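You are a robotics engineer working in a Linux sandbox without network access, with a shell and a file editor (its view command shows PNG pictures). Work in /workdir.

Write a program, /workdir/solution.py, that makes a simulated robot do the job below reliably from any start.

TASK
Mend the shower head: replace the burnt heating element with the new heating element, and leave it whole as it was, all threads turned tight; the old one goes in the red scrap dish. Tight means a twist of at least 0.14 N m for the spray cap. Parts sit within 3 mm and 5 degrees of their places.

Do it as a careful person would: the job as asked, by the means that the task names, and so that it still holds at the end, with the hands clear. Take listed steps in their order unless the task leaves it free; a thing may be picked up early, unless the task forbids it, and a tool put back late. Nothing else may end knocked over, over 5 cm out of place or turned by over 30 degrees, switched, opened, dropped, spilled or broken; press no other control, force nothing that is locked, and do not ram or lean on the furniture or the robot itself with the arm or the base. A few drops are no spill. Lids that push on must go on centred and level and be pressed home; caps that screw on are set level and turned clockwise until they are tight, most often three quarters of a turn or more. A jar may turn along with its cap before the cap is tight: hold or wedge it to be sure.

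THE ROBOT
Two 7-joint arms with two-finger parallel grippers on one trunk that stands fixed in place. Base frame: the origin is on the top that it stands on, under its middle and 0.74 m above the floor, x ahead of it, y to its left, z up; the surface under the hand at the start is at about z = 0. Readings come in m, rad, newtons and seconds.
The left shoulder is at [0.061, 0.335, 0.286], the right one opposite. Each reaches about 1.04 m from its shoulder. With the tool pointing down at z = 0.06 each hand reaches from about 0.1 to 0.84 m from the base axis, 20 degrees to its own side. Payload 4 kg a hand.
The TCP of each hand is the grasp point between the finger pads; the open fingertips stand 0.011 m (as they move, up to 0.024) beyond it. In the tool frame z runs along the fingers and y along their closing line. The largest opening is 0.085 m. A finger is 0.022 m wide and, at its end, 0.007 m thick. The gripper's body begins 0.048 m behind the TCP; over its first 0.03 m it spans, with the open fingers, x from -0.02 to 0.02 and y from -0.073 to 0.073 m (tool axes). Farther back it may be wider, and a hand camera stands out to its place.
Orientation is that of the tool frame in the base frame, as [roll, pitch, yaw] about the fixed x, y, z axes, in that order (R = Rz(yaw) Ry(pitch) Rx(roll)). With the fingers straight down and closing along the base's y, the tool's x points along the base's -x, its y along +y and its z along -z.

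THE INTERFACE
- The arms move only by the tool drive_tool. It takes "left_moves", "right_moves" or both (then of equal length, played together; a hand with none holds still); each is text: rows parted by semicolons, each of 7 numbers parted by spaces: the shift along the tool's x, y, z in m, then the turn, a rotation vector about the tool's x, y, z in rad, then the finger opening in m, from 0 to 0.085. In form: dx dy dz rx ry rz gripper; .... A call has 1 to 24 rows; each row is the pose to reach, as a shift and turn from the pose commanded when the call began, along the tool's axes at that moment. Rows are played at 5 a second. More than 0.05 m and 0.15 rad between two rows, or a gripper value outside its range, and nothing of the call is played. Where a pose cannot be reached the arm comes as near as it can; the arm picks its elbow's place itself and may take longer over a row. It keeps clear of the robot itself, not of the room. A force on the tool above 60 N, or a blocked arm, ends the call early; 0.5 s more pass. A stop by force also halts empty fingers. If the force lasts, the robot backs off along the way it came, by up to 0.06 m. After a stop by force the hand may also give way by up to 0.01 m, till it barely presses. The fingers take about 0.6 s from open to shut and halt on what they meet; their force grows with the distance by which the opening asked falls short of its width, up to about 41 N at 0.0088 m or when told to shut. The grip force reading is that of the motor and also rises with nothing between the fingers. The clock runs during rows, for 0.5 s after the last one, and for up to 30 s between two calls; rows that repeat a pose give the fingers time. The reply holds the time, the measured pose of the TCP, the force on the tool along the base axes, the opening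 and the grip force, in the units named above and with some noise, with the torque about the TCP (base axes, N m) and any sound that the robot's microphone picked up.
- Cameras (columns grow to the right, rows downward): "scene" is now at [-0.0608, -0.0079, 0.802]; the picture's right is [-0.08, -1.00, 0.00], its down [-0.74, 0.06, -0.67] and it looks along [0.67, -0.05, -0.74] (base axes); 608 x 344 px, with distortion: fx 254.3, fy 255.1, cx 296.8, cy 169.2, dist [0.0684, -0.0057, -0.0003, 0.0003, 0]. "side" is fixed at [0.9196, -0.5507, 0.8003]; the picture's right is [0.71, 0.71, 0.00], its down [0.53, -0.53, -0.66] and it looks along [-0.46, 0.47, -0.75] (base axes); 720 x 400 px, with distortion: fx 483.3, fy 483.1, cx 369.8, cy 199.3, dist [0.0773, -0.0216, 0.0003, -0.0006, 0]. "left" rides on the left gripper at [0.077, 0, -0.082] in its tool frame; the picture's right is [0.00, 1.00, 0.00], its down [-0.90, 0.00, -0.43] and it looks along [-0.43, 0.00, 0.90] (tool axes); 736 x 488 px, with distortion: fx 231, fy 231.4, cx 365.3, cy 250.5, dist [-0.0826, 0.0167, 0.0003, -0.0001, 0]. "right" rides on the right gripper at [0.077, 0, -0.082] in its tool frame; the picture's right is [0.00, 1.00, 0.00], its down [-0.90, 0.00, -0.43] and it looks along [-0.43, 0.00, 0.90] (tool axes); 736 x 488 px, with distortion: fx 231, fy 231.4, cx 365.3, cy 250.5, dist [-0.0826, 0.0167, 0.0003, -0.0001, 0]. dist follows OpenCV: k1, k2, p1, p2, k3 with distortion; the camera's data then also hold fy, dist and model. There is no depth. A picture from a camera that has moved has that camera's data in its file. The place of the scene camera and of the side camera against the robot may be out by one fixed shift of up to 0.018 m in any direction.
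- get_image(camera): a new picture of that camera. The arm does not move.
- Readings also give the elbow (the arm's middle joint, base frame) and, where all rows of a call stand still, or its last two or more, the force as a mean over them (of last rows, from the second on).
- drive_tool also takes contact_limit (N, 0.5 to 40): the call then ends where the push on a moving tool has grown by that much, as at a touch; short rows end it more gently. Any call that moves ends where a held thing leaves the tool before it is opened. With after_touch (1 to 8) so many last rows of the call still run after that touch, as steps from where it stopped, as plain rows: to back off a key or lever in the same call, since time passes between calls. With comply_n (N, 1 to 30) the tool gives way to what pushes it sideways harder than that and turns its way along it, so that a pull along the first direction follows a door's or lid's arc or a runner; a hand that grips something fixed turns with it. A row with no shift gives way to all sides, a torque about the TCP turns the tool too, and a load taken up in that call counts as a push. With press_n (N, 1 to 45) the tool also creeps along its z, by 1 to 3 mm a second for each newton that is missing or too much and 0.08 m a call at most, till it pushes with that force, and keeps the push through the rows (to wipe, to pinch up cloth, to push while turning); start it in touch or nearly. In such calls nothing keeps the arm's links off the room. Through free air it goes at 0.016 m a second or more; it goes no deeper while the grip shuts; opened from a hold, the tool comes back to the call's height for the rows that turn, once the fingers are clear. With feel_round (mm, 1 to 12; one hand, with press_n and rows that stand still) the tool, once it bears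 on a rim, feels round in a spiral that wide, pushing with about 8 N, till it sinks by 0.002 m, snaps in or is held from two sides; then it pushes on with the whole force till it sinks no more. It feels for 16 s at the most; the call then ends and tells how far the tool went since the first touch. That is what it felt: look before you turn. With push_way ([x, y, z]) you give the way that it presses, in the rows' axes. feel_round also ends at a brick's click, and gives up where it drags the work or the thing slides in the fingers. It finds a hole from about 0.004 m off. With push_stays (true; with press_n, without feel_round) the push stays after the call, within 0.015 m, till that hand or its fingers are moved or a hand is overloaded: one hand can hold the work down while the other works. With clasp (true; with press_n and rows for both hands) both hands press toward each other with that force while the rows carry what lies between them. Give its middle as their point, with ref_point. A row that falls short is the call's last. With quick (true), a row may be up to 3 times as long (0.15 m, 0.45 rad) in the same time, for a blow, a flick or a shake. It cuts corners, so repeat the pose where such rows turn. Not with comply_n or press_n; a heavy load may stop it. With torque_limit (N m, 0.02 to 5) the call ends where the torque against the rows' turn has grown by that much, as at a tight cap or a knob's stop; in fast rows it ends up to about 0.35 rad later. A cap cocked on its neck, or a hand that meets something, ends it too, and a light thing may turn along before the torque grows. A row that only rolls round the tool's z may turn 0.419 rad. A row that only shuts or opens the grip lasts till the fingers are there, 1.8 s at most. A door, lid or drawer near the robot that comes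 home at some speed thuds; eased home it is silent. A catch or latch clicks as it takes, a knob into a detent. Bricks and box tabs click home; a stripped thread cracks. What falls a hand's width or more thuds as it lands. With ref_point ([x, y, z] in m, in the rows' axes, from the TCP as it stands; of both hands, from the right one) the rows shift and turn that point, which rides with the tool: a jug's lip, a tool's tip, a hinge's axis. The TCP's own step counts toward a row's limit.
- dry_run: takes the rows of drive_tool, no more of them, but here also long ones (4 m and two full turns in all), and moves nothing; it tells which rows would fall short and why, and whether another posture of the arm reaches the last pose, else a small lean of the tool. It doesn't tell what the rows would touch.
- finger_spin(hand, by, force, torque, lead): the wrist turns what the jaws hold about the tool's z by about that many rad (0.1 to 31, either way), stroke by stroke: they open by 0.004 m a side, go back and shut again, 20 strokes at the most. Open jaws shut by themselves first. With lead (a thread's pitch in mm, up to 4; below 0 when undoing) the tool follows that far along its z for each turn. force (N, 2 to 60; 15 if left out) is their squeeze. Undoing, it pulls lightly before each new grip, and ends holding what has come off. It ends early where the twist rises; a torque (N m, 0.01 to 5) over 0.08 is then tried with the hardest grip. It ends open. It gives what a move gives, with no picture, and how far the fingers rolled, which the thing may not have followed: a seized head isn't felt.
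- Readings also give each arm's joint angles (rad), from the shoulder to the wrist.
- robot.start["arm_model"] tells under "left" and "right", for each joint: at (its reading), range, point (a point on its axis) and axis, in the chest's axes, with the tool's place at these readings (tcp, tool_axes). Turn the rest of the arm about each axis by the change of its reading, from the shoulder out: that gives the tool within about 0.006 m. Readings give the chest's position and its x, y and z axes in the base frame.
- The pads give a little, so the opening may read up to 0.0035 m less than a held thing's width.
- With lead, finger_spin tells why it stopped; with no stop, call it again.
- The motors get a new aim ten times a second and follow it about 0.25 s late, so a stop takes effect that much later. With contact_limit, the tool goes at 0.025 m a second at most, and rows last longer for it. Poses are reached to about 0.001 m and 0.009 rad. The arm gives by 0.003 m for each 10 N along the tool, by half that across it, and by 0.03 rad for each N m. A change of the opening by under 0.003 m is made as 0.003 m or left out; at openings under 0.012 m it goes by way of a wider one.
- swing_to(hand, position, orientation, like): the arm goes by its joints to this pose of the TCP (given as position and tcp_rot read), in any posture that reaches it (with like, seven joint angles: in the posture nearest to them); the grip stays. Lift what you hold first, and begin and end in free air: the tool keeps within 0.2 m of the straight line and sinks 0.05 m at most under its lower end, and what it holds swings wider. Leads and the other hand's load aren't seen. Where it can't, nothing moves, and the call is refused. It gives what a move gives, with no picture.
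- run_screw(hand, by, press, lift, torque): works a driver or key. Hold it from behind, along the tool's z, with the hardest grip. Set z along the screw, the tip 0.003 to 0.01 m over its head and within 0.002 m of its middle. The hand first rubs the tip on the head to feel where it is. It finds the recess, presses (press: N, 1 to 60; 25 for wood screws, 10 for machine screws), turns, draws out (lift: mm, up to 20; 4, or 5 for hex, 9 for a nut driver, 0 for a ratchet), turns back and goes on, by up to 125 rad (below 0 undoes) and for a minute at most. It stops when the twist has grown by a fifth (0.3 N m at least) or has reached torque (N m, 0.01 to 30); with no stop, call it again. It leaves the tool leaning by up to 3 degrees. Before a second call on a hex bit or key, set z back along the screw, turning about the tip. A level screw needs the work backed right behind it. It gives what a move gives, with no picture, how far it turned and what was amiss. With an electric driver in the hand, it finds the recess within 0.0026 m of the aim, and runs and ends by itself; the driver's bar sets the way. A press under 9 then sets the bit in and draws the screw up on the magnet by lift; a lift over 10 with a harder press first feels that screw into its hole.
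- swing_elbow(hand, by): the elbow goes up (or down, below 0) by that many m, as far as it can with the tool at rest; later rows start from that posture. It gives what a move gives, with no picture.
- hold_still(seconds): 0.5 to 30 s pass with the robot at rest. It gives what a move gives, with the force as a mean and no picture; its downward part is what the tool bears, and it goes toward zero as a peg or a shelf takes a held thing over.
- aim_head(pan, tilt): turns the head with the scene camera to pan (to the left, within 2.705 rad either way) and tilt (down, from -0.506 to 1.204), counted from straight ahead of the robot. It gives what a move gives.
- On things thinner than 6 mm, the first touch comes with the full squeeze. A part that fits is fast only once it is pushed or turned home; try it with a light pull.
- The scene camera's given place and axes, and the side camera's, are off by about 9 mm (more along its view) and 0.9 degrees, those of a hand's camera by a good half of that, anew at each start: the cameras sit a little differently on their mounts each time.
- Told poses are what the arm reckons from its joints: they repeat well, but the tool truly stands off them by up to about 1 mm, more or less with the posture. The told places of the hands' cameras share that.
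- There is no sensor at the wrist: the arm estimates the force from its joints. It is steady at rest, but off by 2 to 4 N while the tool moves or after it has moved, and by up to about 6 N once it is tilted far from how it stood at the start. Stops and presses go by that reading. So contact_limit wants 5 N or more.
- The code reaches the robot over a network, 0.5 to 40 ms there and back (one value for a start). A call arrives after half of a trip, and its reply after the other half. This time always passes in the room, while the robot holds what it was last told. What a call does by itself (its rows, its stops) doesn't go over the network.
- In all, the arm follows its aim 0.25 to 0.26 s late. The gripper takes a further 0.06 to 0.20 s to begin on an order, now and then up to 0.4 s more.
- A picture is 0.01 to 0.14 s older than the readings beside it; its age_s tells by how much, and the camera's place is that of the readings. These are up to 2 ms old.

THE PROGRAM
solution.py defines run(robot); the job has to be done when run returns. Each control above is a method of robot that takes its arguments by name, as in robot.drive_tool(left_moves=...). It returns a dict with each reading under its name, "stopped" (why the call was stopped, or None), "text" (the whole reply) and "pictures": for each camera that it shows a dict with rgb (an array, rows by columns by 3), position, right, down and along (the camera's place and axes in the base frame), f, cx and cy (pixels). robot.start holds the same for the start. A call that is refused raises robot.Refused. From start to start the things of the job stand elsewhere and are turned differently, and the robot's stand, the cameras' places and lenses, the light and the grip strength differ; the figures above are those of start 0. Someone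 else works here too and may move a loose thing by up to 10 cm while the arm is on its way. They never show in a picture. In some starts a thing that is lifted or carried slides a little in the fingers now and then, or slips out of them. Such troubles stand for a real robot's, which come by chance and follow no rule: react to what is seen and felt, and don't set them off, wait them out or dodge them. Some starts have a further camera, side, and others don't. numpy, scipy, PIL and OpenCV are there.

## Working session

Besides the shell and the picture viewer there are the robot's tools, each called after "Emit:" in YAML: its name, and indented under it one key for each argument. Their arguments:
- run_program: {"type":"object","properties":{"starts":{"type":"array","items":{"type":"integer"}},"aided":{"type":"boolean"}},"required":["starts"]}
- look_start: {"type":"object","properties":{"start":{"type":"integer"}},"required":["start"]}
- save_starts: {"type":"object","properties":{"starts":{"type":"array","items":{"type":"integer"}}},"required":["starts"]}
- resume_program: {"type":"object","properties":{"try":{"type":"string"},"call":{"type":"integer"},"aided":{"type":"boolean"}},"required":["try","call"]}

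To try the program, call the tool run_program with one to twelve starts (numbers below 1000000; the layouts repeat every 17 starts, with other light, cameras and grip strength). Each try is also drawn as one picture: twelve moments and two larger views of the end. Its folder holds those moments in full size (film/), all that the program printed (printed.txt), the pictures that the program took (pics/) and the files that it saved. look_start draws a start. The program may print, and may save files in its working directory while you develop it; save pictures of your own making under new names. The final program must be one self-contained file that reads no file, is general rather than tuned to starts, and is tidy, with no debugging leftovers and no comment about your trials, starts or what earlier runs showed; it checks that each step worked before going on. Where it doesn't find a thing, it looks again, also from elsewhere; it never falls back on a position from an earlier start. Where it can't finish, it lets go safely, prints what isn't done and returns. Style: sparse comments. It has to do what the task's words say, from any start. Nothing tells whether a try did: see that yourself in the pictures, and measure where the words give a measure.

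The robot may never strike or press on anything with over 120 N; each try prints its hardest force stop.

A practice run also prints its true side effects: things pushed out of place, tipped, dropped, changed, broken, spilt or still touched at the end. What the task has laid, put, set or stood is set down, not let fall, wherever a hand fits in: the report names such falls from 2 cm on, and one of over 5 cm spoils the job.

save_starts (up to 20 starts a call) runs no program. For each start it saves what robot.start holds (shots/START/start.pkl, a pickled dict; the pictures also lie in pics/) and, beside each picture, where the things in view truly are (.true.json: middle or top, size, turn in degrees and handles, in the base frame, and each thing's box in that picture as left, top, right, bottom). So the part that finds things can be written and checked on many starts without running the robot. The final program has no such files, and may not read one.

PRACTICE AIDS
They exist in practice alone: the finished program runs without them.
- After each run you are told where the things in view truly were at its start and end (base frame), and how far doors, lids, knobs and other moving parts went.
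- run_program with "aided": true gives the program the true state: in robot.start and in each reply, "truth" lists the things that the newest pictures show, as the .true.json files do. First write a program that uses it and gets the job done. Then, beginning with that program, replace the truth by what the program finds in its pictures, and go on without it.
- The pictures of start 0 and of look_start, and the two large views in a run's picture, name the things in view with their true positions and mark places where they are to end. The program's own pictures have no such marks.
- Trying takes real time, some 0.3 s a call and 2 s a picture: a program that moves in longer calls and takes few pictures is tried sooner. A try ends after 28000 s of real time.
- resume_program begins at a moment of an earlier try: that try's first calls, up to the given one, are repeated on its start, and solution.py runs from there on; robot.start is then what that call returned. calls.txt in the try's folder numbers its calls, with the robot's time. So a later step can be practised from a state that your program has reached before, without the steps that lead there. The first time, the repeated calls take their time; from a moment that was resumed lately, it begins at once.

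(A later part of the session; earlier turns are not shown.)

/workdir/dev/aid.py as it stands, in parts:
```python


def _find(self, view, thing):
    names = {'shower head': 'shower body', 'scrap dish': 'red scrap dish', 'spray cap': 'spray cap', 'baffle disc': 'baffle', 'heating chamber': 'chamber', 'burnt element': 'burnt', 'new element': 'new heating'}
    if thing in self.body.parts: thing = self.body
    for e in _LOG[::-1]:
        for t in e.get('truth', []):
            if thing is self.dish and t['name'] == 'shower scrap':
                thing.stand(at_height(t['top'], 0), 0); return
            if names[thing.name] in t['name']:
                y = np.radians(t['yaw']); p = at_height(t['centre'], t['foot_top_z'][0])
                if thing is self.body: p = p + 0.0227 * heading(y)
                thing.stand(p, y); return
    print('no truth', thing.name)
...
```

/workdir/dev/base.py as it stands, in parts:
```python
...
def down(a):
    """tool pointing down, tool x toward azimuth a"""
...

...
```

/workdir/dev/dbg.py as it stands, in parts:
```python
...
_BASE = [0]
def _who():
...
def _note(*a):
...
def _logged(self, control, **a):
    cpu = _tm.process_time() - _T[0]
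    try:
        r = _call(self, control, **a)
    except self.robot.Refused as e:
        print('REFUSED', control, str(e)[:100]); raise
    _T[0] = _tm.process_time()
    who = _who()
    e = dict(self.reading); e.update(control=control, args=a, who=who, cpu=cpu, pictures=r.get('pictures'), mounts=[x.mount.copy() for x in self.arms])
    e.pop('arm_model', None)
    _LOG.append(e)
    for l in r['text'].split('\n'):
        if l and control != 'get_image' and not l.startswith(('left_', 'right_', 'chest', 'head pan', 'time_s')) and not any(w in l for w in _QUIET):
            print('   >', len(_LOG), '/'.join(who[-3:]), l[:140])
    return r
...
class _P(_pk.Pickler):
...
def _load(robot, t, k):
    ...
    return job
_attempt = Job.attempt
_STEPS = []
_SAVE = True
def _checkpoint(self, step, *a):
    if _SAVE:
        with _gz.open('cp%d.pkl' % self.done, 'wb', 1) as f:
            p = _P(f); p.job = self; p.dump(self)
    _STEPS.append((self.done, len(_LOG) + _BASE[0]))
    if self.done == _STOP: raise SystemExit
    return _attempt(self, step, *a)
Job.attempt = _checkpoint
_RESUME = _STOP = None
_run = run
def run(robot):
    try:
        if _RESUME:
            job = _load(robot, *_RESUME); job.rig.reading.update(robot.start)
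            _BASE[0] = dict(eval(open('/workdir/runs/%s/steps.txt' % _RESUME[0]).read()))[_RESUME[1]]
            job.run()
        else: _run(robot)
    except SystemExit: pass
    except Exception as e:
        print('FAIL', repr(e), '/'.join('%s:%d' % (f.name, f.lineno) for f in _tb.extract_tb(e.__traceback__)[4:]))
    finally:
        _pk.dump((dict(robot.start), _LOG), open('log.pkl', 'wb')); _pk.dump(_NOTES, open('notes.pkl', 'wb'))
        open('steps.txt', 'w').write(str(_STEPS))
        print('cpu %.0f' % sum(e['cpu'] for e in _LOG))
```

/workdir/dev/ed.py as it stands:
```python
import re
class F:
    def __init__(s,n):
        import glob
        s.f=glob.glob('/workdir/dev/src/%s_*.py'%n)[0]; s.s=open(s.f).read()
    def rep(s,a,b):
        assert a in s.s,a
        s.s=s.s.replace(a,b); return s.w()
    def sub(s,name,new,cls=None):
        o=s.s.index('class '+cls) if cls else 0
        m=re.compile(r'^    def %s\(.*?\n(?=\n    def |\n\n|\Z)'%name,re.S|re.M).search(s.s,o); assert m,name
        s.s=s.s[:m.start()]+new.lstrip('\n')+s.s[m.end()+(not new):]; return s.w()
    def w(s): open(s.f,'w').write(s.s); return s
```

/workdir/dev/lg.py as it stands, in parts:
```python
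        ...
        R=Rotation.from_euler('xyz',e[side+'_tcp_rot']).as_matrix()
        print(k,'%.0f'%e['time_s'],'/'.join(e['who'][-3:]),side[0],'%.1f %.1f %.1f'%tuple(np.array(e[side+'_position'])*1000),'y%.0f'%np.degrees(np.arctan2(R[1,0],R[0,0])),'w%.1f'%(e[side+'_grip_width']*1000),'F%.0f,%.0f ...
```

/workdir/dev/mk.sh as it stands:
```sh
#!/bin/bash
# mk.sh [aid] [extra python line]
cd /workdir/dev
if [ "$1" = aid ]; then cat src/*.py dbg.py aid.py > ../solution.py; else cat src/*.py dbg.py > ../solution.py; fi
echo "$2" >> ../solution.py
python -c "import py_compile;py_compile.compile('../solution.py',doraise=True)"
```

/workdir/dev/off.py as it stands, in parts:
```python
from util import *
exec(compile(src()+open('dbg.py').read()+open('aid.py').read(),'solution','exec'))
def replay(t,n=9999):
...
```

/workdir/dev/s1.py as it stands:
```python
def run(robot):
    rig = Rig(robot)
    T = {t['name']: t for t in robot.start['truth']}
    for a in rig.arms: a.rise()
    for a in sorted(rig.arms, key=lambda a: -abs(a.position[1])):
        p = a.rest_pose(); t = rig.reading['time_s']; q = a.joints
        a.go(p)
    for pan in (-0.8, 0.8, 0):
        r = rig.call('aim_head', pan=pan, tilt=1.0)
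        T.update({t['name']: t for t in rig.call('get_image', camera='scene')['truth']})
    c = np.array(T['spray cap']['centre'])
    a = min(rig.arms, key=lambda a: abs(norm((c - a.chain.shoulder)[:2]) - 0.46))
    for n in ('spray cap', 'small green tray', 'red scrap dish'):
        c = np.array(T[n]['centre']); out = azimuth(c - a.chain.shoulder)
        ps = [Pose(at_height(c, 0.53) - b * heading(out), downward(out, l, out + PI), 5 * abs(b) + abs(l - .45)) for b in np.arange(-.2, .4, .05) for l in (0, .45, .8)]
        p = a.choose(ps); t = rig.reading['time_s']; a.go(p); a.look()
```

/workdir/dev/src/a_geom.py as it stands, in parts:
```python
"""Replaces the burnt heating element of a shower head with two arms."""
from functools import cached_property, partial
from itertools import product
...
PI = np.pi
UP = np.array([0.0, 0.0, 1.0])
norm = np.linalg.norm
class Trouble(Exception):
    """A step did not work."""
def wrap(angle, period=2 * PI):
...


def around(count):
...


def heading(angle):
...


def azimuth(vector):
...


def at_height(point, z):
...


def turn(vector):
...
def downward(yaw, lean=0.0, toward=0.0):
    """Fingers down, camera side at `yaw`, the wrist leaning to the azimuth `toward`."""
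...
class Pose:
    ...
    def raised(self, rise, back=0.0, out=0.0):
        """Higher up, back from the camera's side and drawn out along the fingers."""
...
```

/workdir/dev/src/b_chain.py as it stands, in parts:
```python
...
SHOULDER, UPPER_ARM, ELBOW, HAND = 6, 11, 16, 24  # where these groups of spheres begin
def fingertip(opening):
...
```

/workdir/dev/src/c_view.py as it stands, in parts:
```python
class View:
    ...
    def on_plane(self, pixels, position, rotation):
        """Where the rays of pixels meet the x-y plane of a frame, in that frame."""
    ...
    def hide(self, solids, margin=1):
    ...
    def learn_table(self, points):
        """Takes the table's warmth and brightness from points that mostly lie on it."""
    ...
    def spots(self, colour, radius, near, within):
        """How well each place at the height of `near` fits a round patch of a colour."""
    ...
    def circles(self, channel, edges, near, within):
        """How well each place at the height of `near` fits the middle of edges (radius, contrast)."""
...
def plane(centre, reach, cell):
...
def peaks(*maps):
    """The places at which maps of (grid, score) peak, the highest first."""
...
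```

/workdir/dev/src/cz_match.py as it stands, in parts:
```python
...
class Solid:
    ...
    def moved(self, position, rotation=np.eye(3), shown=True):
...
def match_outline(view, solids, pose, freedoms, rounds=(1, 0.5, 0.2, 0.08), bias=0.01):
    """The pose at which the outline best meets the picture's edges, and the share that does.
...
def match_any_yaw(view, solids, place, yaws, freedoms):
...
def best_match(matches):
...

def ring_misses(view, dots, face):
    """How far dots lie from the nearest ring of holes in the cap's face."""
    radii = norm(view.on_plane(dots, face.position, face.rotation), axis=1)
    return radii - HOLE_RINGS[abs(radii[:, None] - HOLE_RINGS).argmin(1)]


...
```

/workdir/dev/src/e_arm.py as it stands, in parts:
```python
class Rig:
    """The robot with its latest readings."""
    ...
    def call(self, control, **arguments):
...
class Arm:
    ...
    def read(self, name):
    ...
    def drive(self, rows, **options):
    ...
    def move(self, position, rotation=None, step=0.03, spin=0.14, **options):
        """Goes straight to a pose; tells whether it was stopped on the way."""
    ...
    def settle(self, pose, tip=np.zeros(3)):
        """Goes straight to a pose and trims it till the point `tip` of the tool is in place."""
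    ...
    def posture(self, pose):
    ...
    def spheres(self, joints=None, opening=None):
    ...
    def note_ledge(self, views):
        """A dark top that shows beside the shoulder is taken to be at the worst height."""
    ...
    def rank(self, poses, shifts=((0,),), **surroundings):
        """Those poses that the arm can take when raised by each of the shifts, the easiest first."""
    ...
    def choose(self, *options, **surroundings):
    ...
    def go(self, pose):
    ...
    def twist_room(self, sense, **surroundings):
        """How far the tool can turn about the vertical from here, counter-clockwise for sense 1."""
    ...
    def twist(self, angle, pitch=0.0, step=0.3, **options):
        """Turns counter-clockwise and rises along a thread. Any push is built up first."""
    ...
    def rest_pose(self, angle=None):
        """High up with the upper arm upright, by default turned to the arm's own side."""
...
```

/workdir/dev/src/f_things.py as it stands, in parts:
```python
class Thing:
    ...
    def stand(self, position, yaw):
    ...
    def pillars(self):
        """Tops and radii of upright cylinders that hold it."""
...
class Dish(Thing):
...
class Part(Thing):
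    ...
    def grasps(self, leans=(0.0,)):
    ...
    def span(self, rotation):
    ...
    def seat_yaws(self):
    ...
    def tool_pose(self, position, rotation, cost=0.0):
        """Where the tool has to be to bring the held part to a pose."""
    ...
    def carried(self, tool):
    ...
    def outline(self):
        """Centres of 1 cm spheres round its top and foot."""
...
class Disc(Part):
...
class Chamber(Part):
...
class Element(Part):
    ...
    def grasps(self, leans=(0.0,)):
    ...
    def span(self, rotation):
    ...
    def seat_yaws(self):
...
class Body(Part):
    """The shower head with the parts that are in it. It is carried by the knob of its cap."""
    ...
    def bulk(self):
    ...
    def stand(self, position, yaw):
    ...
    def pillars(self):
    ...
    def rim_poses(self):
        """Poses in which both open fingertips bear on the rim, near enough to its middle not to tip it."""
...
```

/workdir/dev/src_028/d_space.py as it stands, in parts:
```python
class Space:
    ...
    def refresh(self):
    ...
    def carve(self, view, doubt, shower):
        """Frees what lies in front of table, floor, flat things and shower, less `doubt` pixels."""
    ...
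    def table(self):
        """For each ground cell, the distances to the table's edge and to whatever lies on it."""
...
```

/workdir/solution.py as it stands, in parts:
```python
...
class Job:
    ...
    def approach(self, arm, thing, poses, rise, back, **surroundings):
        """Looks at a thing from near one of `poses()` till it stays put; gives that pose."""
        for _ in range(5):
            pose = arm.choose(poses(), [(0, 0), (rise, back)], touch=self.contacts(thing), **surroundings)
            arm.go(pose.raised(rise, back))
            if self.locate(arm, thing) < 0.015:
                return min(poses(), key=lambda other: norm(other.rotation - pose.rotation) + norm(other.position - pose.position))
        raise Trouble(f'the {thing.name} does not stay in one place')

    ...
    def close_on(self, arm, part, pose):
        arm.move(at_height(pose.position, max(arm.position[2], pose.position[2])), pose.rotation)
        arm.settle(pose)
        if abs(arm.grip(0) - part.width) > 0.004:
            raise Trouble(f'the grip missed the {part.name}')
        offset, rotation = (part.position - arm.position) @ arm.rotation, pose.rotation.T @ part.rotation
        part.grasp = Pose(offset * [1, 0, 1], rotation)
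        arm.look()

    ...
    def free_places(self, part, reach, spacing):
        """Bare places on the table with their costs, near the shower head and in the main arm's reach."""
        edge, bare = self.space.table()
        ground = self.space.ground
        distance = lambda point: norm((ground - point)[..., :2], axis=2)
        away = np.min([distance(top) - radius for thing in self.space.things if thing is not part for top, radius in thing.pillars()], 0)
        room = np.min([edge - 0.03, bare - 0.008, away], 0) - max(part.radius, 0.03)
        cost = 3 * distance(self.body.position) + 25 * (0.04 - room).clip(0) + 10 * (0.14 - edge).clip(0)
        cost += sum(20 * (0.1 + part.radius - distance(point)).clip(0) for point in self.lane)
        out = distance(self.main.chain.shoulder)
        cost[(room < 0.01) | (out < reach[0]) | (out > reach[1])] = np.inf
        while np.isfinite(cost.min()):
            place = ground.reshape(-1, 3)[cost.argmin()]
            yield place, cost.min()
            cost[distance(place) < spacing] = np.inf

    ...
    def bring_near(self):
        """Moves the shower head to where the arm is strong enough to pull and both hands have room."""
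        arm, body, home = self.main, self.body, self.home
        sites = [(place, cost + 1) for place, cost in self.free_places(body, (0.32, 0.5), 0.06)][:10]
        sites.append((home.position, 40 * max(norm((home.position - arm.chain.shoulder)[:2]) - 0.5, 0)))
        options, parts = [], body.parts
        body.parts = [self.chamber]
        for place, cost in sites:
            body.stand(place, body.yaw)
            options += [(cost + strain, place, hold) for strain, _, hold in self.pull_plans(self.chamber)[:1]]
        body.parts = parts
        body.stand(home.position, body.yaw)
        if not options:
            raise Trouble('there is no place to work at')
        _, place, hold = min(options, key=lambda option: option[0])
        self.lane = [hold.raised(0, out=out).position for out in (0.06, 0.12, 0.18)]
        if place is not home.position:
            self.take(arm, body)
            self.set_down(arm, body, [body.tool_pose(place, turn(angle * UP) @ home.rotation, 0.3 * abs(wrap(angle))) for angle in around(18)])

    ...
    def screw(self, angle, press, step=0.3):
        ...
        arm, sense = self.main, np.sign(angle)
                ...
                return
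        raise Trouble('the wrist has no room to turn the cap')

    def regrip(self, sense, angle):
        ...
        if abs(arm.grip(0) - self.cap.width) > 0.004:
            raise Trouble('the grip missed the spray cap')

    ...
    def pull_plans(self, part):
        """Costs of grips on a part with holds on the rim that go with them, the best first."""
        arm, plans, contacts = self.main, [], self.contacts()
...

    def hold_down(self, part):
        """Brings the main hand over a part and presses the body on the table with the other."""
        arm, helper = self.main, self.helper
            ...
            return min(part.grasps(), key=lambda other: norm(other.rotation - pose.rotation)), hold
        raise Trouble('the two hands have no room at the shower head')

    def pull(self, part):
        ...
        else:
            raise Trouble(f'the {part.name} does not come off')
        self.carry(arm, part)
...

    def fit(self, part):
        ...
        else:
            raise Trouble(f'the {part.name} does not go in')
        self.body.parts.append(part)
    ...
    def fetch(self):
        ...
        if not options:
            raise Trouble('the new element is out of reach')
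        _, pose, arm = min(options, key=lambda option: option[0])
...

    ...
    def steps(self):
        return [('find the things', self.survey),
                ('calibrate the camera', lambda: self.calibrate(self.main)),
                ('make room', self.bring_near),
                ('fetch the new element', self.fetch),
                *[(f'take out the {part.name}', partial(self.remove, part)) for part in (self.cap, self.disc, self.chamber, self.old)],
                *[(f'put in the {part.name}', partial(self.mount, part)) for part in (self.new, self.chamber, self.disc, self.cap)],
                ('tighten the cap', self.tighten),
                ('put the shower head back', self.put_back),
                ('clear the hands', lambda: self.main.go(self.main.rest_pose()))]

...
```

```bash
cd /workdir/dev && python - <<'E'
from ed import F
a=F('a')
a.rep('''    """A step did not work."""
''','''    """A step did not work."""


class Refusal(Trouble):
    """The robot did not take an order."""
''')
a.rep("level\n\n\n\n\nclass Pose","level\n\n\nclass Pose")
a.s=a.s.rstrip()+'''

    def gap(self, other):
        return norm(self.position - other.position) + 0.04 * norm(self.rotation - other.rotation)


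''';a.w()
for n in ('b','cz','d','e','f'):
    x=F(n);x.s=x.s.strip('\n')+'\n\n\n';x.w()
e=F('e')
e.rep("""        reply = getattr(self.robot, control)(**arguments)
""","""        try:
            reply = getattr(self.robot, control)(**arguments)
        except self.robot.Refused as refusal:
            raise Refusal(f'{control} was refused ({refusal})') from None
""")
e.rep("""        self.partner = None
""","""        self.partner = self.held = None
""")
e.sub('look','''
    def look(self):
        view = self.rig.look(self.side).learn_table(plane(at_height(self.position, 0), 0.2, 0.02))
        if self.held:
            self.held.track(view, self)
            view.hide(self.held.placed())
        return view

    def order(self, control, **arguments):
        reply = self.rig.call(control, **arguments)
        if self.held:
            self.held.carried(self)
            if self.width < self.held.width - 0.006:
                raise Trouble(f'the {self.held.name} slipped out')
        return reply
''','Arm')
e.rep("return self.rig.call('drive_tool'","return self.order('drive_tool'")
e.rep("""            reply = self.rig.call('swing_to', hand=self.side, position=position.tolist(), like=joints.tolist(),
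                                  orientation=Rotation.from_matrix(rotation).as_euler('xyz').tolist())
        except self.rig.robot.Refused:
            if not splits:
                raise Trouble(f'the {self.side} arm cannot swing there') from None
""","""            reply = self.order('swing_to', hand=self.side, position=position.tolist(), like=joints.tolist(),
                               orientation=Rotation.from_matrix(rotation).as_euler('xyz').tolist())
        except Refusal:
            if not splits:
                raise
""")
e.rep("""    def grip(self, opening):
""","""    def touch_down(self, pose, beyond, limit=6):
        \"\"\"Sinks gently to a little under a pose; tells whether it met something.\"\"\"
        return self.move(pose.position - beyond * UP, pose.rotation, step=0.002, contact_limit=limit)

    def unload(self):
        \"\"\"Rises till the tool no longer presses down.\"\"\"
        for _ in range(3):
            if self.read('force')[2] > 6:
                self.move(self.position + 0.0003 * self.read('force')[2] * UP)

    def withdraw(self):
        self.unload()
        if not self.held:
            self.grip(min(self.width + 0.018, 0.085) if self.opening == 0 else self.opening)
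        if self.position[2] < 0.16:
            self.move(self.position + 0.02 * UP, step=0.005)
            self.move(self.position - 0.05 * self.rotation[:, 2], step=0.012)

    def grip(self, opening):
""")
e.rep("""    def rise(self):""","""    def rest(self):
        if self.rest_pose().gap(self) > 0.01:
            self.go(self.rest_pose())

    def rise(self):""")
f=F('f')
f.sub('likelihood','''
    def placed(self):
        return [solid.moved(self.position, self.rotation) for solid in self.solids]

    def likelihood(self, view, near, within):
        return view.spots(self.colour, self.radius, near + 0.6 * self.height * UP, within)
''','Thing')
f.sub('sight','''
    def sight(self, view, near):
        """Its likeliest pose, and how much of what should show there does."""
        places = [near] + [at_height(place, near[2]) for place in peaks(self.likelihood(view, near, 0.16))[:3]]
        return best_match(self.match(view, place) for place in places)

    def find(self, view, near=None):
        pose, share = self.sight(view, self.position if near is None else near)
        if share > 0.38:
            self.stand(pose.position, azimuth(pose.rotation[:, 0]))
        return share > 0.38
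''','Thing')
f.rep("""    def likelihood(self, view, within):
        return view.circles('warmth', [(self.radius, -1)], self.position +""","""    def likelihood(self, view, near, within):
        return view.circles('warmth', [(self.radius, -1)], near +""")
f.rep("""        self.grasp = None
""","""        self.grasp, self.slid, self.fast = None, False, False
""")
f.rep('''in the body the foot is at `seat`."""

''','''in the body the foot is at `seat`."""

    DOUBT = 1.25  # how much better another grasp has to match before it is believed

''')
f.sub('track','''
    def track(self, view, tool):
        """Updates the grasp for any slide or turn between the pads."""
        x, y, z = tool.rotation.T
        self.carried(tool)
        swing = np.r_[np.cross(y, self.position - tool.position - 0.016 * z), y]
        freedoms = np.array([[*0.005 * x, 0, 0, 0], [*0.005 * z, 0, 0, 0], 0.2 * swing])
        (pose, share), (_, steady) = (self.refine(view, Pose(self.position, self.rotation), f) for f in (freedoms, freedoms[:1] / 8))
        if share > max(self.DOUBT * steady, 0.3):
            self.grasp, self.slid = Pose((pose.position - tool.position) @ tool.rotation, tool.rotation.T @ pose.rotation), True
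            self.carried(tool)
''')
f.sub('refine','''
    def refine(self, view, pose, freedoms):
        return match_outline(view, self.solids, pose, freedoms, bias=0.03)

    def shows(self, view):
        return self.refine(view, Pose(self.position, self.rotation), SHIFTS[:2] / 5)[1] > (0.14 if self.snaps else 0.35)
''','Part')
f.rep("    FACE = 0.038\n","    FACE, DOUBT = 0.038, 0\n")
f.sub('sight','''
    def sight(self, view, near):
        return self.refine(view, Pose(near, turn(self.yaw * UP)), SHIFTS[:2])
''','Cap')
f.rep("""    def refine(self, view, freedoms):
        face = Pose(self.position + self.FACE * self.rotation[:, 2], self.rotation)""","""    def refine(self, view, pose, freedoms):
        face = pose.raised(0, out=-self.FACE)""")
f.rep("return Pose(face.position - self.FACE * face.rotation[:, 2], face.rotation), len","return face.raised(0, out=self.FACE), len")
f.rep("return 0.02 if abs","return 0.018 if abs")
f.rep("PITCH, THREAD = 0.003, 3 * PI","PITCH, THREAD, DOUBT = 0.003, 3 * PI, 0")
f.rep("""        self.parts = parts
""","""        self.parts, self.cap = parts, parts[-1]
        self.proud = 0.0  # how far the cap stands above its seat
        for part in parts:
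            part.fast = True
""")
f.sub('sight','''
    def sight(self, view, near):
        if self.cap in self.parts:
            pose, share = self.cap.sight(view, at_height(near, self.cap.seat))
            self.proud = pose.position[2] - self.cap.seat if share else self.proud
        else:
            pose, share = super().sight(view, near)
        pose, seen = match_any_yaw(view, self.leads + self.bulk(), at_height(pose.position, 0), self.yaw + around(12), SPIN)
        return Pose(pose.position, pose.rotation if seen > 0.33 else self.rotation), share

    def refine(self, view, pose, freedoms):
        pose, share = self.cap.refine(view, pose.raised(0, out=-self.cap.seat), freedoms)
        return pose.raised(0, out=self.cap.seat), share
''','Body')
f.sub('likelihood','''
    def likelihood(self, view, near, within):
        if self.cap in self.parts:
            return view.spots(self.colour, 0.055, near + self.height * UP, within)
        return view.circles('light', [(0.055, 1), (0.05, -1)], near + self.height * UP, within)
''','Body')
f.rep("part.stand(at_height(position, part.seat), yaw)","part.stand(at_height(position, part.seat + max(self.proud, 0) * (part is self.cap)), yaw)")
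f.rep("""    def match(self, view, place):
        return match_any_yaw(view, self.solids, place, around(3)""","""    def likelihood(self, view, near, within):
        return view.spots(self.colour, 0.74 * self.radius, near + 0.6 * self.height * UP, within)

    def match(self, view, place):
        return match_any_yaw(view, self.solids, place, around(3)""")
E
cat > src/h_job.py <<'E'
class Job:
    LEANS = (0.0, 0.3, -0.3, 0.5, -0.5, 0.7, 0.9)

    def __init__(self, robot):
        self.rig = Rig(robot)
        self.space = self.rig.space
        self.dish = Dish('scrap dish', 'red', 0.09, 0.025, 0.4)
        self.tray = Dish('tray', 'green', 0.14, 0.012, -0.3)
        self.cap, self.disc, self.chamber = Cap(), Disc(), Chamber()
        self.old = Element('burnt element', 'black', 'light', -0.4)
        self.new = Element('new element', 'orange', 'warmth', 0.4)
        self.body = Body([self.old, self.chamber, self.disc, self.cap])
        self.space.things = [self.body, self.dish, self.tray, self.new]
        self.main, self.helper = self.rig.arms
        self.home = self.home_yaw = None
        self.lane, self.lost = [], []

    # Finding things

    def raise_hands(self):
        for arm in self.rig.arms:
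            if arm.position[2] < 0.5:
                arm.rise()
        for arm in sorted(self.rig.arms, key=lambda arm: -abs(arm.position[1])):
            arm.go(arm.rest_pose(azimuth(arm.position - arm.chain.shoulder)))
            arm.rest()

    def survey(self):
        """Finds the things roughly and maps the free room."""
        rig, body, ahead = self.rig, self.body, np.array([0.2, 0, 0])
        near, far = [], []
        for arm in rig.arms:
            arm.rest()
            for opening in (0, 0.085):
                arm.grip(opening)
                near.append(arm.look().learn_table(plane(ahead, 0.2, 0.02)))
            arm.note_ledge(near[-2:])
        for pan in (-0.8, 0.8, 0.0):
            rig.call('aim_head', pan=pan, tilt=1.0)
            far.append(rig.look('scene').learn_table(plane(ahead, 0.2, 0.02)))
        for thing in (self.dish, self.tray):
            self.spot(thing, ahead, (far, 0.85), (near, 0.85))
        self.spot(body, (self.dish.position + self.tray.position) / 2, (far, 0.4), (near, 0.4), (far + near, 0.85))
        self.main, self.helper = sorted(rig.arms, key=lambda arm: abs(norm((body.position - arm.chain.shoulder)[:2]) - 0.46))
        things = [self.dish, self.tray, body]
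        near += [self.overlook(self.helper, thing.position) for thing in (body, self.tray)]
        self.helper.rest()
        near += [self.overlook(self.main, thing.position) for thing in things]
        for view in far + near:
            view.learn_table(np.concatenate([thing.position + 0.12 * heading(around(30)) for thing in things]))
        for thing in things:
            self.spot(thing, thing.position, (near[-3:], 0.2), (near + far, 0.3))
        self.spot(self.new, self.tray.position, (near[-3:], 0.12), (near + far, 0.3))
        for view in far + near:
            self.space.carve(view, 7 if view in far else 4, body.position)
        self.space.wood[norm(self.space.ground - body.position, axis=2) < 0.125] += 0.01
        self.space.refresh()

    def spot(self, thing, near, *chances):
        for views, within in chances:
            for place in peaks(*[thing.likelihood(view, near, within) for view in views]):
                return thing.stand(self.ground(thing, place), thing.yaw)
        raise Trouble(f'the {thing.name} is not in sight')

    def ground(self, thing, place):
        """The point of the table, the tray or the dish under a place."""
        inside = any(norm((place - dish.position)[:2]) < 0.8 * dish.radius for dish in (self.tray, self.dish))
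        return at_height(place, 0.004 * (inside and isinstance(thing, Element)))

    def overlook(self, arm, place):
        out = azimuth(place - arm.chain.shoulder)
        arm.go(arm.choose([Pose(at_height(place, z) - back * heading(out), downward(out, lean, out + PI), 8 * abs(back) + abs(lean - 0.45) - 4 * z)
                           for back, lean, z in product(np.arange(-0.2, 0.6, 0.05), (0, 0.45, 0.8), (0.53, 0.6, 0.67))]))
        return arm.look()

    def inspect(self, arm, place, distance, side=0.0):
        """A picture in which a place lies clear of the fingers."""
        out = azimuth(place - arm.chain.shoulder)
        poses = []
        for angle, lean, more in product(around(8), (0, 0.4, 0.8), (0, 0.05, 0.12)):
            rotation = downward(out + side + angle, lean, out + PI)
            poses.append(Pose(place - rotation @ [0.06, 0, distance + more], rotation, abs(wrap(angle)) + 2 * lean + 15 * more))
        arm.go(arm.choose(poses))
        return arm.look()

    def search(self, arm, thing):
        """Looks from high up, then closely at whatever resembles the thing."""
        for side in (0, 2, -2):
            for place in peaks(thing.likelihood(self.inspect(arm, thing.position, 0.28, side), thing.position, 0.35))[:3]:
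                if thing.find(self.inspect(arm, place, 0.13, side), self.ground(thing, place)):
                    return
        raise Trouble(f'the {thing.name} is not in sight')

    def approach(self, arm, thing, poses, rise, back):
        """Looks at a thing from near one of `poses()` till it stays put; gives that pose."""
        for _ in range(6):
            plan = arm.choose(poses(), [(0, 0), (rise, back)], touch=self.contacts(thing))
            arm.go(plan.raised(rise, back))
            if not thing.find(arm.look(), self.ground(thing, thing.position)):
                self.search(arm, thing)
            elif plan.gap(pose := min(poses(), key=plan.gap)) < 0.014:
                return pose
        raise Trouble(f'the {thing.name} does not stay in one place')

    def watch_body(self):
        view = self.main.look()
        if not self.body.find(view):
            raise Trouble('the shower head does not show')
        return view

    def calibrate(self, arm):
        """Finds how a hand's camera sits on its mount, from pictures of the cap's holes."""
        body, cap, sightings = self.body, self.cap, []
        first = self.approach(arm, body, cap.grasps, 0.05, 0)
        for angle, rise, back in ((0, 0.09, 0.08), (-2, 0.06, 0.04), (2, 0.06, 0.04), (0, 0.035, 0.07), (0, 0.025, 0)):
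            wish = Pose(first.position, turn(angle * UP) @ first.rotation)
            poses = [Pose(first.position, pose.rotation, 25 * wish.gap(pose)).raised(rise, back) for pose in cap.grasps()]
            arm.go(arm.choose(poses, touch=self.contacts()))
            view = arm.look()
            pose, share = cap.sight(view, cap.position)
            if share > 0.6:
                sightings.append((view, cap.holes, nearest_rings(hole_radii(view, cap.holes, pose.raised(cap.FACE)))))
        if len(sightings) < 4:
            raise Trouble('the holes of the spray cap do not show')

        def misses(x):
            face = Pose(at_height(x[6:], cap.seat + cap.FACE), np.eye(3))
            return 1000 * np.concatenate([hole_radii(view.mount(x[:6]), holes, face) - rings for view, holes, rings in sightings])
        fit = least_squares(misses, np.r_[np.zeros(6), body.position[:2]], x_scale=0.001, loss='soft_l1', f_scale=0.3)
        if np.percentile(abs(fit.fun), 90) > 0.4:
            raise Trouble('the pictures of the spray cap do not agree')
        arm.mount = fit.x[:6]
        body.find(arm.look())

    # Taking and setting down

    def contacts(self, *things):
        return [*things, self.body, self.tray, self.dish]

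    def close_on(self, arm, part, pose):
        arm.move(at_height(pose.position, max(arm.position[2], pose.position[2])), pose.rotation)
        if arm.move(pose.position, pose.rotation, step=0.005, contact_limit=10):
            raise Trouble(f'the fingers met something at the {part.name}')
        arm.settle(pose)
        if abs(arm.grip(0) - part.span(pose.rotation)) > 0.004:
            raise Trouble(f'the grip missed the {part.name}')
        part.grasp = Pose((part.position - arm.position) @ arm.rotation * [1, 0, 1], pose.rotation.T @ part.rotation)

    def carry(self, arm, part):
        centres = (part.outline() - arm.position) @ arm.rotation
        arm.held, arm.load = part, np.column_stack([centres, np.full(len(centres), 0.01)])
        part.fast = part.slid = False
        (self.body.parts if part in self.body.parts else self.space.things).remove(part)

    def deliver(self, arm, holder):
        holder.append(arm.held)
        arm.held, arm.load = None, arm.load[:0]

    def take(self, arm, part, leans=(0.0,)):
        arm.grip(part.opening)
        pose = self.approach(arm, self.body if part in self.body.parts else part, lambda: part.grasps(leans), 0.04, 0.03)
        self.close_on(arm, part, pose)
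        self.carry(arm, part)
        arm.move(arm.position + 0.035 * UP, step=0.012)

    def release(self, arm, part):
        arm.unload()
        arm.grip(part.opening)
        arm.move(arm.position + 0.045 * UP, step=0.02)

    def free_places(self, part, reach, spacing):
        """Bare places on the table with their costs, near the shower head and in the main arm's reach."""
        edge, bare = self.space.table()
        ground = self.space.ground

        def distance(point):
            return norm((ground - point)[..., :2], axis=2)
        away = np.min([distance(top) - radius for thing in self.space.things if thing is not part for top, radius in thing.pillars()], 0)
        room = np.min([edge - 0.03, bare - 0.008, away], 0) - max(part.radius, 0.03)
        cost = 3 * distance(self.body.position) + 25 * (0.04 - room).clip(0) + 10 * (0.14 - edge).clip(0)
        cost += sum(20 * (0.1 + part.radius - distance(point)).clip(0) for point in self.lane)
        out = distance(self.main.chain.shoulder)
        cost[(room < 0.01) | (out < reach[0]) | (out > reach[1])] = np.inf
        while np.isfinite(cost.min()):
            place = ground.reshape(-1, 3)[cost.argmin()]
            yield place, cost.min()
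            cost[distance(place) < spacing] = np.inf

    def lower(self, arm, pose):
        part = arm.held
        arm.move(pose.position + 0.012 * UP, pose.rotation)
        if not arm.touch_down(pose, 0.01, 5):
            raise Trouble(f'there is nothing to set the {part.name} on')
        self.deliver(arm, self.space.things)
        self.release(arm, part)
        part.stand(self.ground(part, part.position), part.yaw)

    def set_down(self, arm, places):
        """Sets the held part down in the cheapest of some poses."""
        def poses():
            return [arm.held.tool_pose(*place) for place in places]
        plan = arm.choose(poses(), [(0,), (0.045, 0.03)], touch=[arm.held])
        arm.go(plan.raised(0.035))
        arm.look()
        self.lower(arm, min(poses(), key=plan.gap))

    def park(self, arm):
        self.set_down(arm, [(place, arm.held.yaw + angle, cost + 0.1 * abs(wrap(angle)))
                            for (place, cost), angle in product(self.free_places(arm.held, (0.28, 0.67), 0.04), around(6))])

    def bring_near(self):
        """Moves the shower head to where the arm is strong enough to pull and both hands have room."""
        arm, body, here = self.main, self.body, self.body.position
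        if self.home is None:
            self.home_yaw = body.yaw
        sites = [(place, cost + 1) for place, cost in self.free_places(body, (0.32, 0.5), 0.06)][:10]
        sites.append((here, 40 * max(norm((here - arm.chain.shoulder)[:2]) - 0.5, 0)))
        options, parts = [], body.parts
        body.parts = [self.chamber]
        for place, cost in sites:
            body.stand(place, body.yaw)
            options += [(cost + strain, place, hold) for strain, _, hold in self.pull_plans(self.chamber)[:1]]
        body.parts = parts
        body.stand(here, body.yaw)
        if not options:
            raise Trouble('there is no place to work at')
        _, place, hold = min(options, key=lambda option: option[0])
        self.lane = [hold.raised(0, out=out).position for out in (0.06, 0.12, 0.18)]
        if place is not here:
            self.take(arm, body)
            if self.home is None:
                self.home, self.home_yaw = at_height(body.position, 0), body.yaw
            self.set_down(arm, [(place, body.yaw + angle, 0.3 * abs(wrap(angle))) for angle in around(18)])
            self.watch_body()

    def put_back(self):
        body = self.body
        home = body.position if self.home is None else self.home
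        if norm(body.position - home) > 0.02 or abs(wrap(body.yaw - self.home_yaw)) > 0.2:
            self.take(self.main, body)
            self.set_down(self.main, [(home + shift, self.home_yaw + angle, 9 * abs(angle) + 150 * norm(shift))
                                      for shift, angle in product([np.zeros(3), *0.03 * heading(around(8))], (0, 0.2, -0.2))])
            self.watch_body()

    def discard(self):
        arm, old, dish = self.main, self.old, self.dish

        def poses():
            return [old.tool_pose(at_height(dish.position, 0.004 + 0.012 * abs(lean)), yaw, 5 * abs(lean), lean)
                    for yaw, lean in product(around(16), (0, 0.15, -0.15, 0.3, -0.3, 0.45, -0.45))]
        self.lower(arm, self.approach(arm, dish, poses, 0.05, 0))
        if not peaks(arm.look().spots(old.colour, 0.01, at_height(dish.position, 0.02), 0.045)):
            raise Trouble('the burnt element does not show in the dish')

    def fetch(self):
        """Stands the new element where the main hand can take it from straight above."""
        new = self.new
        options = [(pose.cost + 2 * (arm is self.helper), pose, arm) for arm in self.rig.arms
                   for pose in arm.rank(new.grasps(self.LEANS), [(0, 0), (0.04, 0.03)], opening=new.opening, touch=self.contacts(new),
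                                        beside=arm.partner.spheres(arm.partner.posture(arm.partner.rest_pose())))[:1]]
        if not options:
            raise Trouble('the new element is out of reach')
        _, pose, arm = min(options, key=lambda option: option[0])
        if arm is self.helper or pose.rotation[2, 2] > -0.99:
            arm.partner.rest()
            if not arm.mount.any():
                self.calibrate(arm)
            self.take(arm, new, self.LEANS)
            self.park(arm)
            self.helper.rest()

    # The threaded cap

    def screw(self, angle, press, step=0.3):
        """Turns the gripped cap counter-clockwise. The press keeps the body from turning along."""
        arm, sense = self.main, np.sign(angle)
        around_cap = dict(opening=self.cap.opening, touch=self.contacts())
        for _ in range(12):
            room = arm.twist_room(sense, **around_cap)
            if room < min(abs(angle), 0.6):
                self.regrip(sense, abs(angle) - room + 0.5)
                room = arm.twist_room(sense, **around_cap)
            stroke, yaw = sense * min(room, abs(angle), 19 * step), arm.yaw
            arm.twist(stroke, Body.PITCH, step, press_n=press)
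            angle -= stroke + wrap(arm.yaw - yaw - stroke)
            if sense * angle < 0.08:
                yaw = self.body.yaw
                self.watch_body()
                return sense * wrap(self.body.yaw - yaw)
        raise Trouble('the wrist has no room to turn the cap')

    def regrip(self, sense, angle):
        arm = self.main
        place = arm.position
        arm.unload()
        arm.grip(self.cap.opening)
        arm.twist(-sense * min(angle, arm.twist_room(-sense, touch=self.contacts())), step=0.38)
        arm.settle(Pose(place, downward(arm.yaw)))
        if abs(arm.grip(0) - self.cap.width) > 0.004:
            raise Trouble('the grip missed the spray cap')

    def unscrew(self):
        arm, body, cap = self.main, self.body, self.cap
        arm.grip(cap.opening)
        self.approach(arm, body, cap.grasps, 0.035, 0)
        arm.twist(-arm.twist_room(-1, touch=self.contacts()) + 0.2, step=0.38)
        self.watch_body()
        self.close_on(arm, cap, Pose(cap.grasps()[0].position, downward(arm.yaw)))
        if all(self.screw(0.6, press, 0.1) > 0.4 for press in (30, 45)):
            raise Trouble('the spray cap does not come loose')
        lost = self.screw(Body.THREAD + 0.3, 10)
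        for _ in range(4):
            if abs(lost) < 0.3 and body.proud > 0.0035:
                self.carry(arm, cap)
                arm.move(at_height(arm.position, 0.185), step=0.012)
                return
            lost = self.screw(PI, 25)
        raise Trouble('the spray cap does not come off')

    def tighten(self):
        """Turns till the body, pressed on the table with 30 N, turns along: about 0.4 N m."""
        self.screw(0.6 - Body.THREAD, 10)
        for _ in range(20):
            if self.screw(-0.45, 30, 0.1) > 0.1 or self.body.proud < 0.001 and abs(self.main.read('wrist_torque')[2]) > 0.6:
                return
        raise Trouble('the spray cap does not get tight')

    # The parts that snap in

    def pull_plans(self, part):
        """Costs of grips on a part with holds on the rim that go with them, the best first."""
        arm, plans, contacts = self.main, [], self.contacts()
        shifts = [(0.002,), (0.015, 0, 0.04)]
        post = [v[..., :SHOULDER, :] if v.ndim > 1 else v[:SHOULDER] for v in arm.spheres()]
        rim = self.body.rim_poses()
        holds = self.helper.rank(rim, shifts, opening=0.085, touch=contacts, beside=post)
        rim = [pose for pose in rim if any(hold.position is pose.position for hold in holds[:80])]
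        for pose in arm.rank(part.grasps(), [(0,), (0.06,)], opening=part.opening, touch=contacts)[:30]:
            if not holds or plans and pose.cost + holds[0].cost > plans[0][0] - 0.2:
                break
            centres, radii = arm.spheres([arm.posture(pose.raised(rise)) for rise in (0, 0.03, 0.06)], part.opening)
            for hold in self.helper.rank(rim, shifts, opening=0.085, touch=contacts, beside=(centres.reshape(1, -1, 3), np.tile(radii, 3)))[:1]:
                plans = sorted(plans + [(pose.cost + hold.cost, pose, hold)], key=lambda plan: plan[0])
        return plans

    def hold_down(self, part):
        """Brings the main hand over a part and presses the body on the table with the other."""
        arm, helper, body = self.main, self.helper, self.body
        arm.grip(part.opening)
        helper.grip(0.085)
        for _ in range(5):
            helper.rest()
            place, plans = body.position, self.pull_plans(part)
            if not plans:
                break
            _, pose, hold = plans[0]
            arm.go(pose.raised(0.04))
            if not body.find(arm.look()):
                self.search(arm, body)
                continue
            if norm(body.position - place) < 0.01:
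                helper.go(hold.raised(0.015, out=0.04))
                self.watch_body()
            if norm(body.position - place) < 0.01:
                hold.position = hold.position + body.position - place
                helper.move(hold.position + 0.008 * UP, hold.rotation, step=0.015)
                if not helper.touch_down(hold, 0.008):
                    raise Trouble('the fingers missed the rim')
                helper.drive(np.zeros((8, 6)), press_n=40 if part is self.chamber else 25, push_way=(-UP @ helper.rotation).tolist(), push_stays=True)
                self.watch_body()
                return min(part.grasps(), key=pose.gap)
        raise Trouble('the two hands have no room at the shower head')

    def pull(self, part):
        arm = self.main
        pose = self.hold_down(part)
        self.close_on(arm, part, pose)
        self.rig.heard = ''
        for _ in range(12):
            if part.fast:
                arm.move(arm.position + 0.002 * UP, step=0.002)
                part.fast = 'pop' not in self.rig.heard
        if part.fast:
            arm.touch_down(arm, 0.024, 40)
            raise Trouble(f'the {part.name} does not come off')
        self.carry(arm, part)
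        arm.move(at_height(arm.position, part.hold + 0.096), step=0.012)
        self.helper.withdraw()
        self.helper.rest()

    def press(self, part, forces):
        for force in forces:
            if 'snap' not in self.rig.heard:
                self.main.drive(np.zeros((5, 6)), press_n=force)
        part.fast = 'snap' in self.rig.heard

    def push_home(self, part):
        """Presses on the top with the fingertips, harder than a grip could."""
        arm, opening = self.main, max(part.width - 0.024, 0)
        arm.grip(opening)
        top = Pose(at_height(self.body.position, part.seat + min(part.height, 0.048) + fingertip(opening)), downward(arm.yaw))
        arm.settle(top.raised(0.012))
        arm.touch_down(top, 0.004)
        if arm.position[2] < top.position[2] + 0.005:
            self.press(part, (30, 38, 45))
        self.release(arm, part)
        if not part.fast:
            raise Trouble(f'the {part.name} does not snap in')

    def insert(self, part):
        """Lowers the held part into its seat, feeling for it where it catches."""
        arm, body = self.main, self.body
        unwound = Body.THREAD * (part is self.cap)
        foot = part.seat + Body.PITCH * unwound / (2 * PI) + 0.001 * part.snaps

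        def poses():
            return [part.tool_pose(at_height(body.position, foot), body.yaw + unwound + angle, 0.3 * bool(angle)) for angle in part.seat_yaws()]
        clear = max([body.height] + [other.seat + other.height for other in body.parts]) + 0.02 - foot
        plan = self.approach(arm, body, poses, clear, 0.02 + part.radius)
        arm.move(plan.position + clear * UP, plan.rotation)
        arm.look()
        if part.snaps and part.slid:
            raise Trouble(f'the {part.name} slid in the fingers')
        pose = min(poses(), key=plan.gap)
        self.rig.heard = ''
        for hop in [np.zeros(3), *0.002 * heading(around(4))]:
            aim = Pose(pose.position + hop, pose.rotation)
            arm.settle(aim.raised(0.012), part.grasp.position)
            arm.touch_down(aim, 0.004)
            if arm.position[2] > pose.position[2] + 0.0035:
                arm.drive(np.zeros((5, 6)), press_n=8, feel_round=3)
            if arm.position[2] < pose.position[2] + 0.0035 or 'snap' in self.rig.heard:
                return self.deliver(arm, body.parts)
            arm.move(arm.position + 0.006 * UP)
        raise Trouble(f'the {part.name} does not go in')

    # The job

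    def remove(self, part):
        if part is self.cap and part in self.body.parts:
            self.unscrew()
        elif part.snaps and part in self.body.parts:
            self.pull(part)
        else:
            self.take(self.main, part)
        if part is self.old:
            self.discard()
        else:
            self.park(self.main)

    def mount(self, part):
        if part in self.body.parts:
            self.remove(part)
        if part is self.new:
            self.fetch()
        self.take(self.main, part)
        self.insert(part)
        if part is self.cap:
            self.tighten()
        if part.snaps:
            self.press(part, (12, 22))
        self.release(self.main, part)
        if part.snaps and not part.fast:
            self.watch_body()
            self.push_home(part)
        if not part.shows(self.watch_body()) or part is self.cap and self.body.proud > 0.0012:
            raise Trouble(f'the {part.name} does not sit right')

    def recover(self):
        """Brings the hands clear, sets down what they hold and looks for what they lost."""
        for arm in (self.main, self.helper):
            if arm.held and arm.width < arm.held.width - 0.006:
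                self.deliver(arm, self.lost)
            arm.withdraw()
        for arm in (self.helper, self.main):
            if arm.held:
                arm.look()
                self.park(arm)
            self.helper.rest()
        while self.lost:
            part, body = self.lost[-1], self.body
            place, yaw, inside = part.position, part.yaw, False
            if part is not body and norm((place - body.position)[:2]) < body.radius:
                self.approach(self.main, body, body.grasps, 0.04, 0.03)
                part.stand(at_height(body.position, part.seat), body.yaw)
                inside = part.shows(self.main.look())
            if not inside:
                part.stand(self.ground(part, place), yaw)
            (body.parts if inside else self.space.things).append(self.lost.pop())

    def attempt(self, step):
        """Tries a step a few times; gives what is amiss if it keeps failing."""
        amiss = None
        for _ in range(5):
            try:
                if amiss:
                    self.recover()
                step()
                return None
            except Trouble as trouble:
                amiss = str(trouble)
                print(f'Trouble: {amiss}.')
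        return amiss

    def let_go(self):
        with suppress(Trouble):
            self.recover()
        for arm in self.rig.arms:
            with suppress(Trouble):
                if arm.held:
                    self.lower(arm, arm.held.tool_pose(at_height(arm.held.position, 0), arm.held.yaw))
                arm.rest()

    def steps(self):
        return [('raise the hands', self.raise_hands),
                ('find the things', self.survey),
                ('calibrate the camera', lambda: self.calibrate(self.main)),
                ('make room', self.bring_near),
                ('fetch the new element', self.fetch),
                *[(f'take out the {part.name}', partial(self.remove, part)) for part in (self.cap, self.disc, self.chamber, self.old)],
                *[(f'put in the {part.name}', partial(self.mount, part)) for part in (self.new, self.chamber, self.disc, self.cap)],
                ('put the shower head back', self.put_back),
                ('clear the hands', lambda: self.main.rest())]


def run(robot):
    job = Job(robot)
    steps = job.steps()
    for index, (_, step) in enumerate(steps):
        if amiss := job.attempt(step):
            job.let_go()
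            print(f'Stopped because {amiss}. Not done:', '; '.join(name for name, _ in steps[index:]))
            return
    print('The new element is in, the shower head is shut tight and the burnt element is in the dish.')
E
python - <<'E'
from ed import F
F('a').rep("from functools","from contextlib import suppress\nfrom functools")
F('cz').rep('''def ring_misses(view, dots, face):
    """How far dots lie from the nearest ring of holes in the cap's face."""
    radii = norm(view.on_plane(dots, face.position, face.rotation), axis=1)
    return radii - HOLE_RINGS[abs(radii[:, None] - HOLE_RINGS).argmin(1)]
''','''def hole_radii(view, dots, face):
    return norm(view.on_plane(dots, face.position, face.rotation), axis=1)


def nearest_rings(radii):
    return HOLE_RINGS[abs(radii[:, None] - HOLE_RINGS).argmin(1)]


def ring_misses(view, dots, face):
    """How far dots lie from the nearest ring of holes in the cap's face."""
    radii = hole_radii(view, dots, face)
    return radii - nearest_rings(radii)
''')
s=open('dbg.py').read()
s=s.replace("except self.robot.Refused as e:","except Refusal as e:")
i=s.index("_attempt = Job.attempt")
s=s[:i]+'''_attempt = Job.attempt
_STEPS = []
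_SAVE = True
_DONE = [0]
def _checkpoint(self, step):
    if _SAVE:
        with _gz.open('cp%d.pkl' % _DONE[0], 'wb', 1) as f:
            p = _P(f); p.job = self; p.dump(self)
    _STEPS.append((_DONE[0], len(_LOG) + _BASE[0]))
    if _DONE[0] == _STOP: raise SystemExit
    _DONE[0] += 1
    return _attempt(self, step)
Job.attempt = _checkpoint
def _tinit(self, *a):
    Exception.__init__(self, *a)
    if type(self) is Trouble: print('  T@%d' % len(_LOG), '/'.join(_who()[-5:]))
Trouble.__init__ = _tinit
def _spy(cls, name, what):
    f = getattr(cls, name)
    def _g(self, *a, **k):
        r = f(self, *a, **k); _note(name, getattr(self, 'name', ''), *what(self, r)); return r
    setattr(cls, name, _g)
for _c in (Thing, Cap, Body): _spy(_c, 'sight', lambda s, r: (r[0].position, azimuth(r[0].rotation[:, 0]), r[1], getattr(s, 'proud', 0)))
_spy(Part, 'refine', lambda s, r: (r[1],))
_spy(Part, 'track', lambda s, r: (s.grasp.position, s.grasp.rotation[0, 2], s.slid))
_RESUME = _STOP = None
_run = run
def run(robot):
    try:
        if _RESUME:
            job = _load(robot, *_RESUME); job.rig.reading.update(robot.start); _DONE[0] = _RESUME[1]
            _BASE[0] = dict(eval(open('/workdir/runs/%s/steps.txt' % _RESUME[0]).read()))[_RESUME[1]]
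            for name, step in job.steps()[_RESUME[1]:]:
                if job.attempt(step): print('GAVE UP', name); job.let_go(); break
        else: _run(robot)
    except SystemExit: pass
    except Exception as e:
        print('FAIL', repr(e), '/'.join('%s:%d' % (f.name, f.lineno) for f in _tb.extract_tb(e.__traceback__)[4:]))
    finally:
        _pk.dump((dict(robot.start), _LOG), open('log.pkl', 'wb')); _pk.dump(_NOTES, open('notes.pkl', 'wb'))
        open('steps.txt', 'w').write(str(_STEPS))
        print('cpu %.0f' % sum(e['cpu'] for e in _LOG))
'''
open('dbg.py','w').write(s)
E
sed -i "s/+open('aid.py').read()//" off.py; ./mk.sh x; df -h /workdir | tail -1; du -sh ../runs
```

```text
/dev/vda        252G  3.8G   78G   5% /
2.2G	../runs
```

Emit:
run_program:
  starts: [16,3]

```text
start 16: the program ran to its end; ended at 142 s after 73 calls; force stops 0; side effects: shower face is still touched; picture: runs/031_start16/film.png
truly, at the start (base frame, m): shower body middle [0.426, -0.212, 0.033], turned 49.0 degrees; new heating element middle [0.662, -0.285, 0.026], turned -3.0 degrees; spray cap middle [0.441, -0.195, 0.084], turned 49.0 degrees; shower scrap top [0.22, -0.218, 0.004], turned -1.0 degrees; shower leaflet middle [0.468, 0.157, 0.133], turned 4.0 degrees; small green tray middle [0.662, -0.285, 0.006], turned -3.0 degrees; red scrap dish middle [0.22, -0.218, 0.013], turned -1.0 degrees
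truly, at the end (base frame, m): shower body middle [0.427, -0.213, 0.033], turned 54.0 degrees; baffle disc middle [0.441, -0.195, 0.092], turned 53.0 degrees; new heating element middle [0.662, -0.285, 0.026], turned -3.0 degrees; heating chamber middle [0.44, -0.195, 0.065], turned 54.0 degrees; spray cap middle [0.441, -0.194, 0.149], turned -83.0 degrees; shower scrap top [0.22, -0.218, 0.004], turned -1.0 degrees; red scrap dish middle [0.22, -0.218, 0.013], turned -1.0 degrees; small green tray middle [0.662, -0.285, 0.006], turned -3.0 degrees; shower leaflet middle [0.468, 0.157, 0.133], turned 4.0 degrees
FAIL ValueError('matmul: Input operand 0 does not have enough dimensions (has 0, gufunc core with signature (n?,k),(k,m?)->(n?,m?) requires 1)') remove:1477/park:1236/set_down:1230/poses:1229/tool_pose:879
cpu 5

start 3: the program ran to its end; ended at 108 s after 54 calls; force stops 0; side effects: shower face is still touched; picture: runs/031_start3/film.png
truly, at the start (base frame, m): shower body middle [0.534, -0.041, 0.033], turned 24.0 degrees; new heating element middle [0.663, 0.177, 0.026], turned 49.0 degrees; spray cap middle [0.555, -0.032, 0.084], turned 24.0 degrees; shower scrap top [0.375, -0.134, 0.004], turned 45.0 degrees; shower leaflet middle [0.319, 0.283, 0.133], turned 39.0 degrees; red scrap dish middle [0.375, -0.134, 0.013], turned 45.0 degrees; small green tray middle [0.663, 0.177, 0.006], turned 49.0 degrees
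truly, at the end (base frame, m): shower body middle [0.535, -0.041, 0.068], turned 24.0 degrees; new heating element middle [0.663, 0.177, 0.026], turned 49.0 degrees; spray cap middle [0.556, -0.032, 0.119], turned 24.0 degrees; shower scrap top [0.375, -0.134, 0.004], turned 45.0 degrees; red scrap dish middle [0.375, -0.134, 0.013], turned 45.0 degrees; small green tray middle [0.663, 0.177, 0.006], turned 49.0 degrees; shower leaflet middle [0.319, 0.283, 0.133], turned 39.0 degrees
truly, parts that move: syrup box flap turns from 0 (shut) to 150 (open) degrees: 4 at the start, 4 to 4 on the way, 4 at the end
FAIL ValueError('matmul: Input operand 0 does not have enough dimensions (has 0, gufunc core with signature (n?,k),(k,m?)->(n?,m?) requires 1)') bring_near:1261/set_down:1230/poses:1229/tool_pose:879
cpu 5
```

```bash
cd /workdir/dev && python - <<'E'
from ed import F
F('f').sub('tool_pose','''
    def tool_pose(self, position, yaw, cost=0.0, lean=0.0):
        """Where the tool has to be to bring the held part to a pose."""
        tool = turn(yaw * UP) @ turn([0, lean, 0]) @ self.grasp.rotation.T
        return Pose(position - tool @ self.grasp.position, tool, cost)
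''')
E
./mk.sh x; rm -rf ../runs/02[3-6]_* ../runs/029_*
```

```text
(no output)
```

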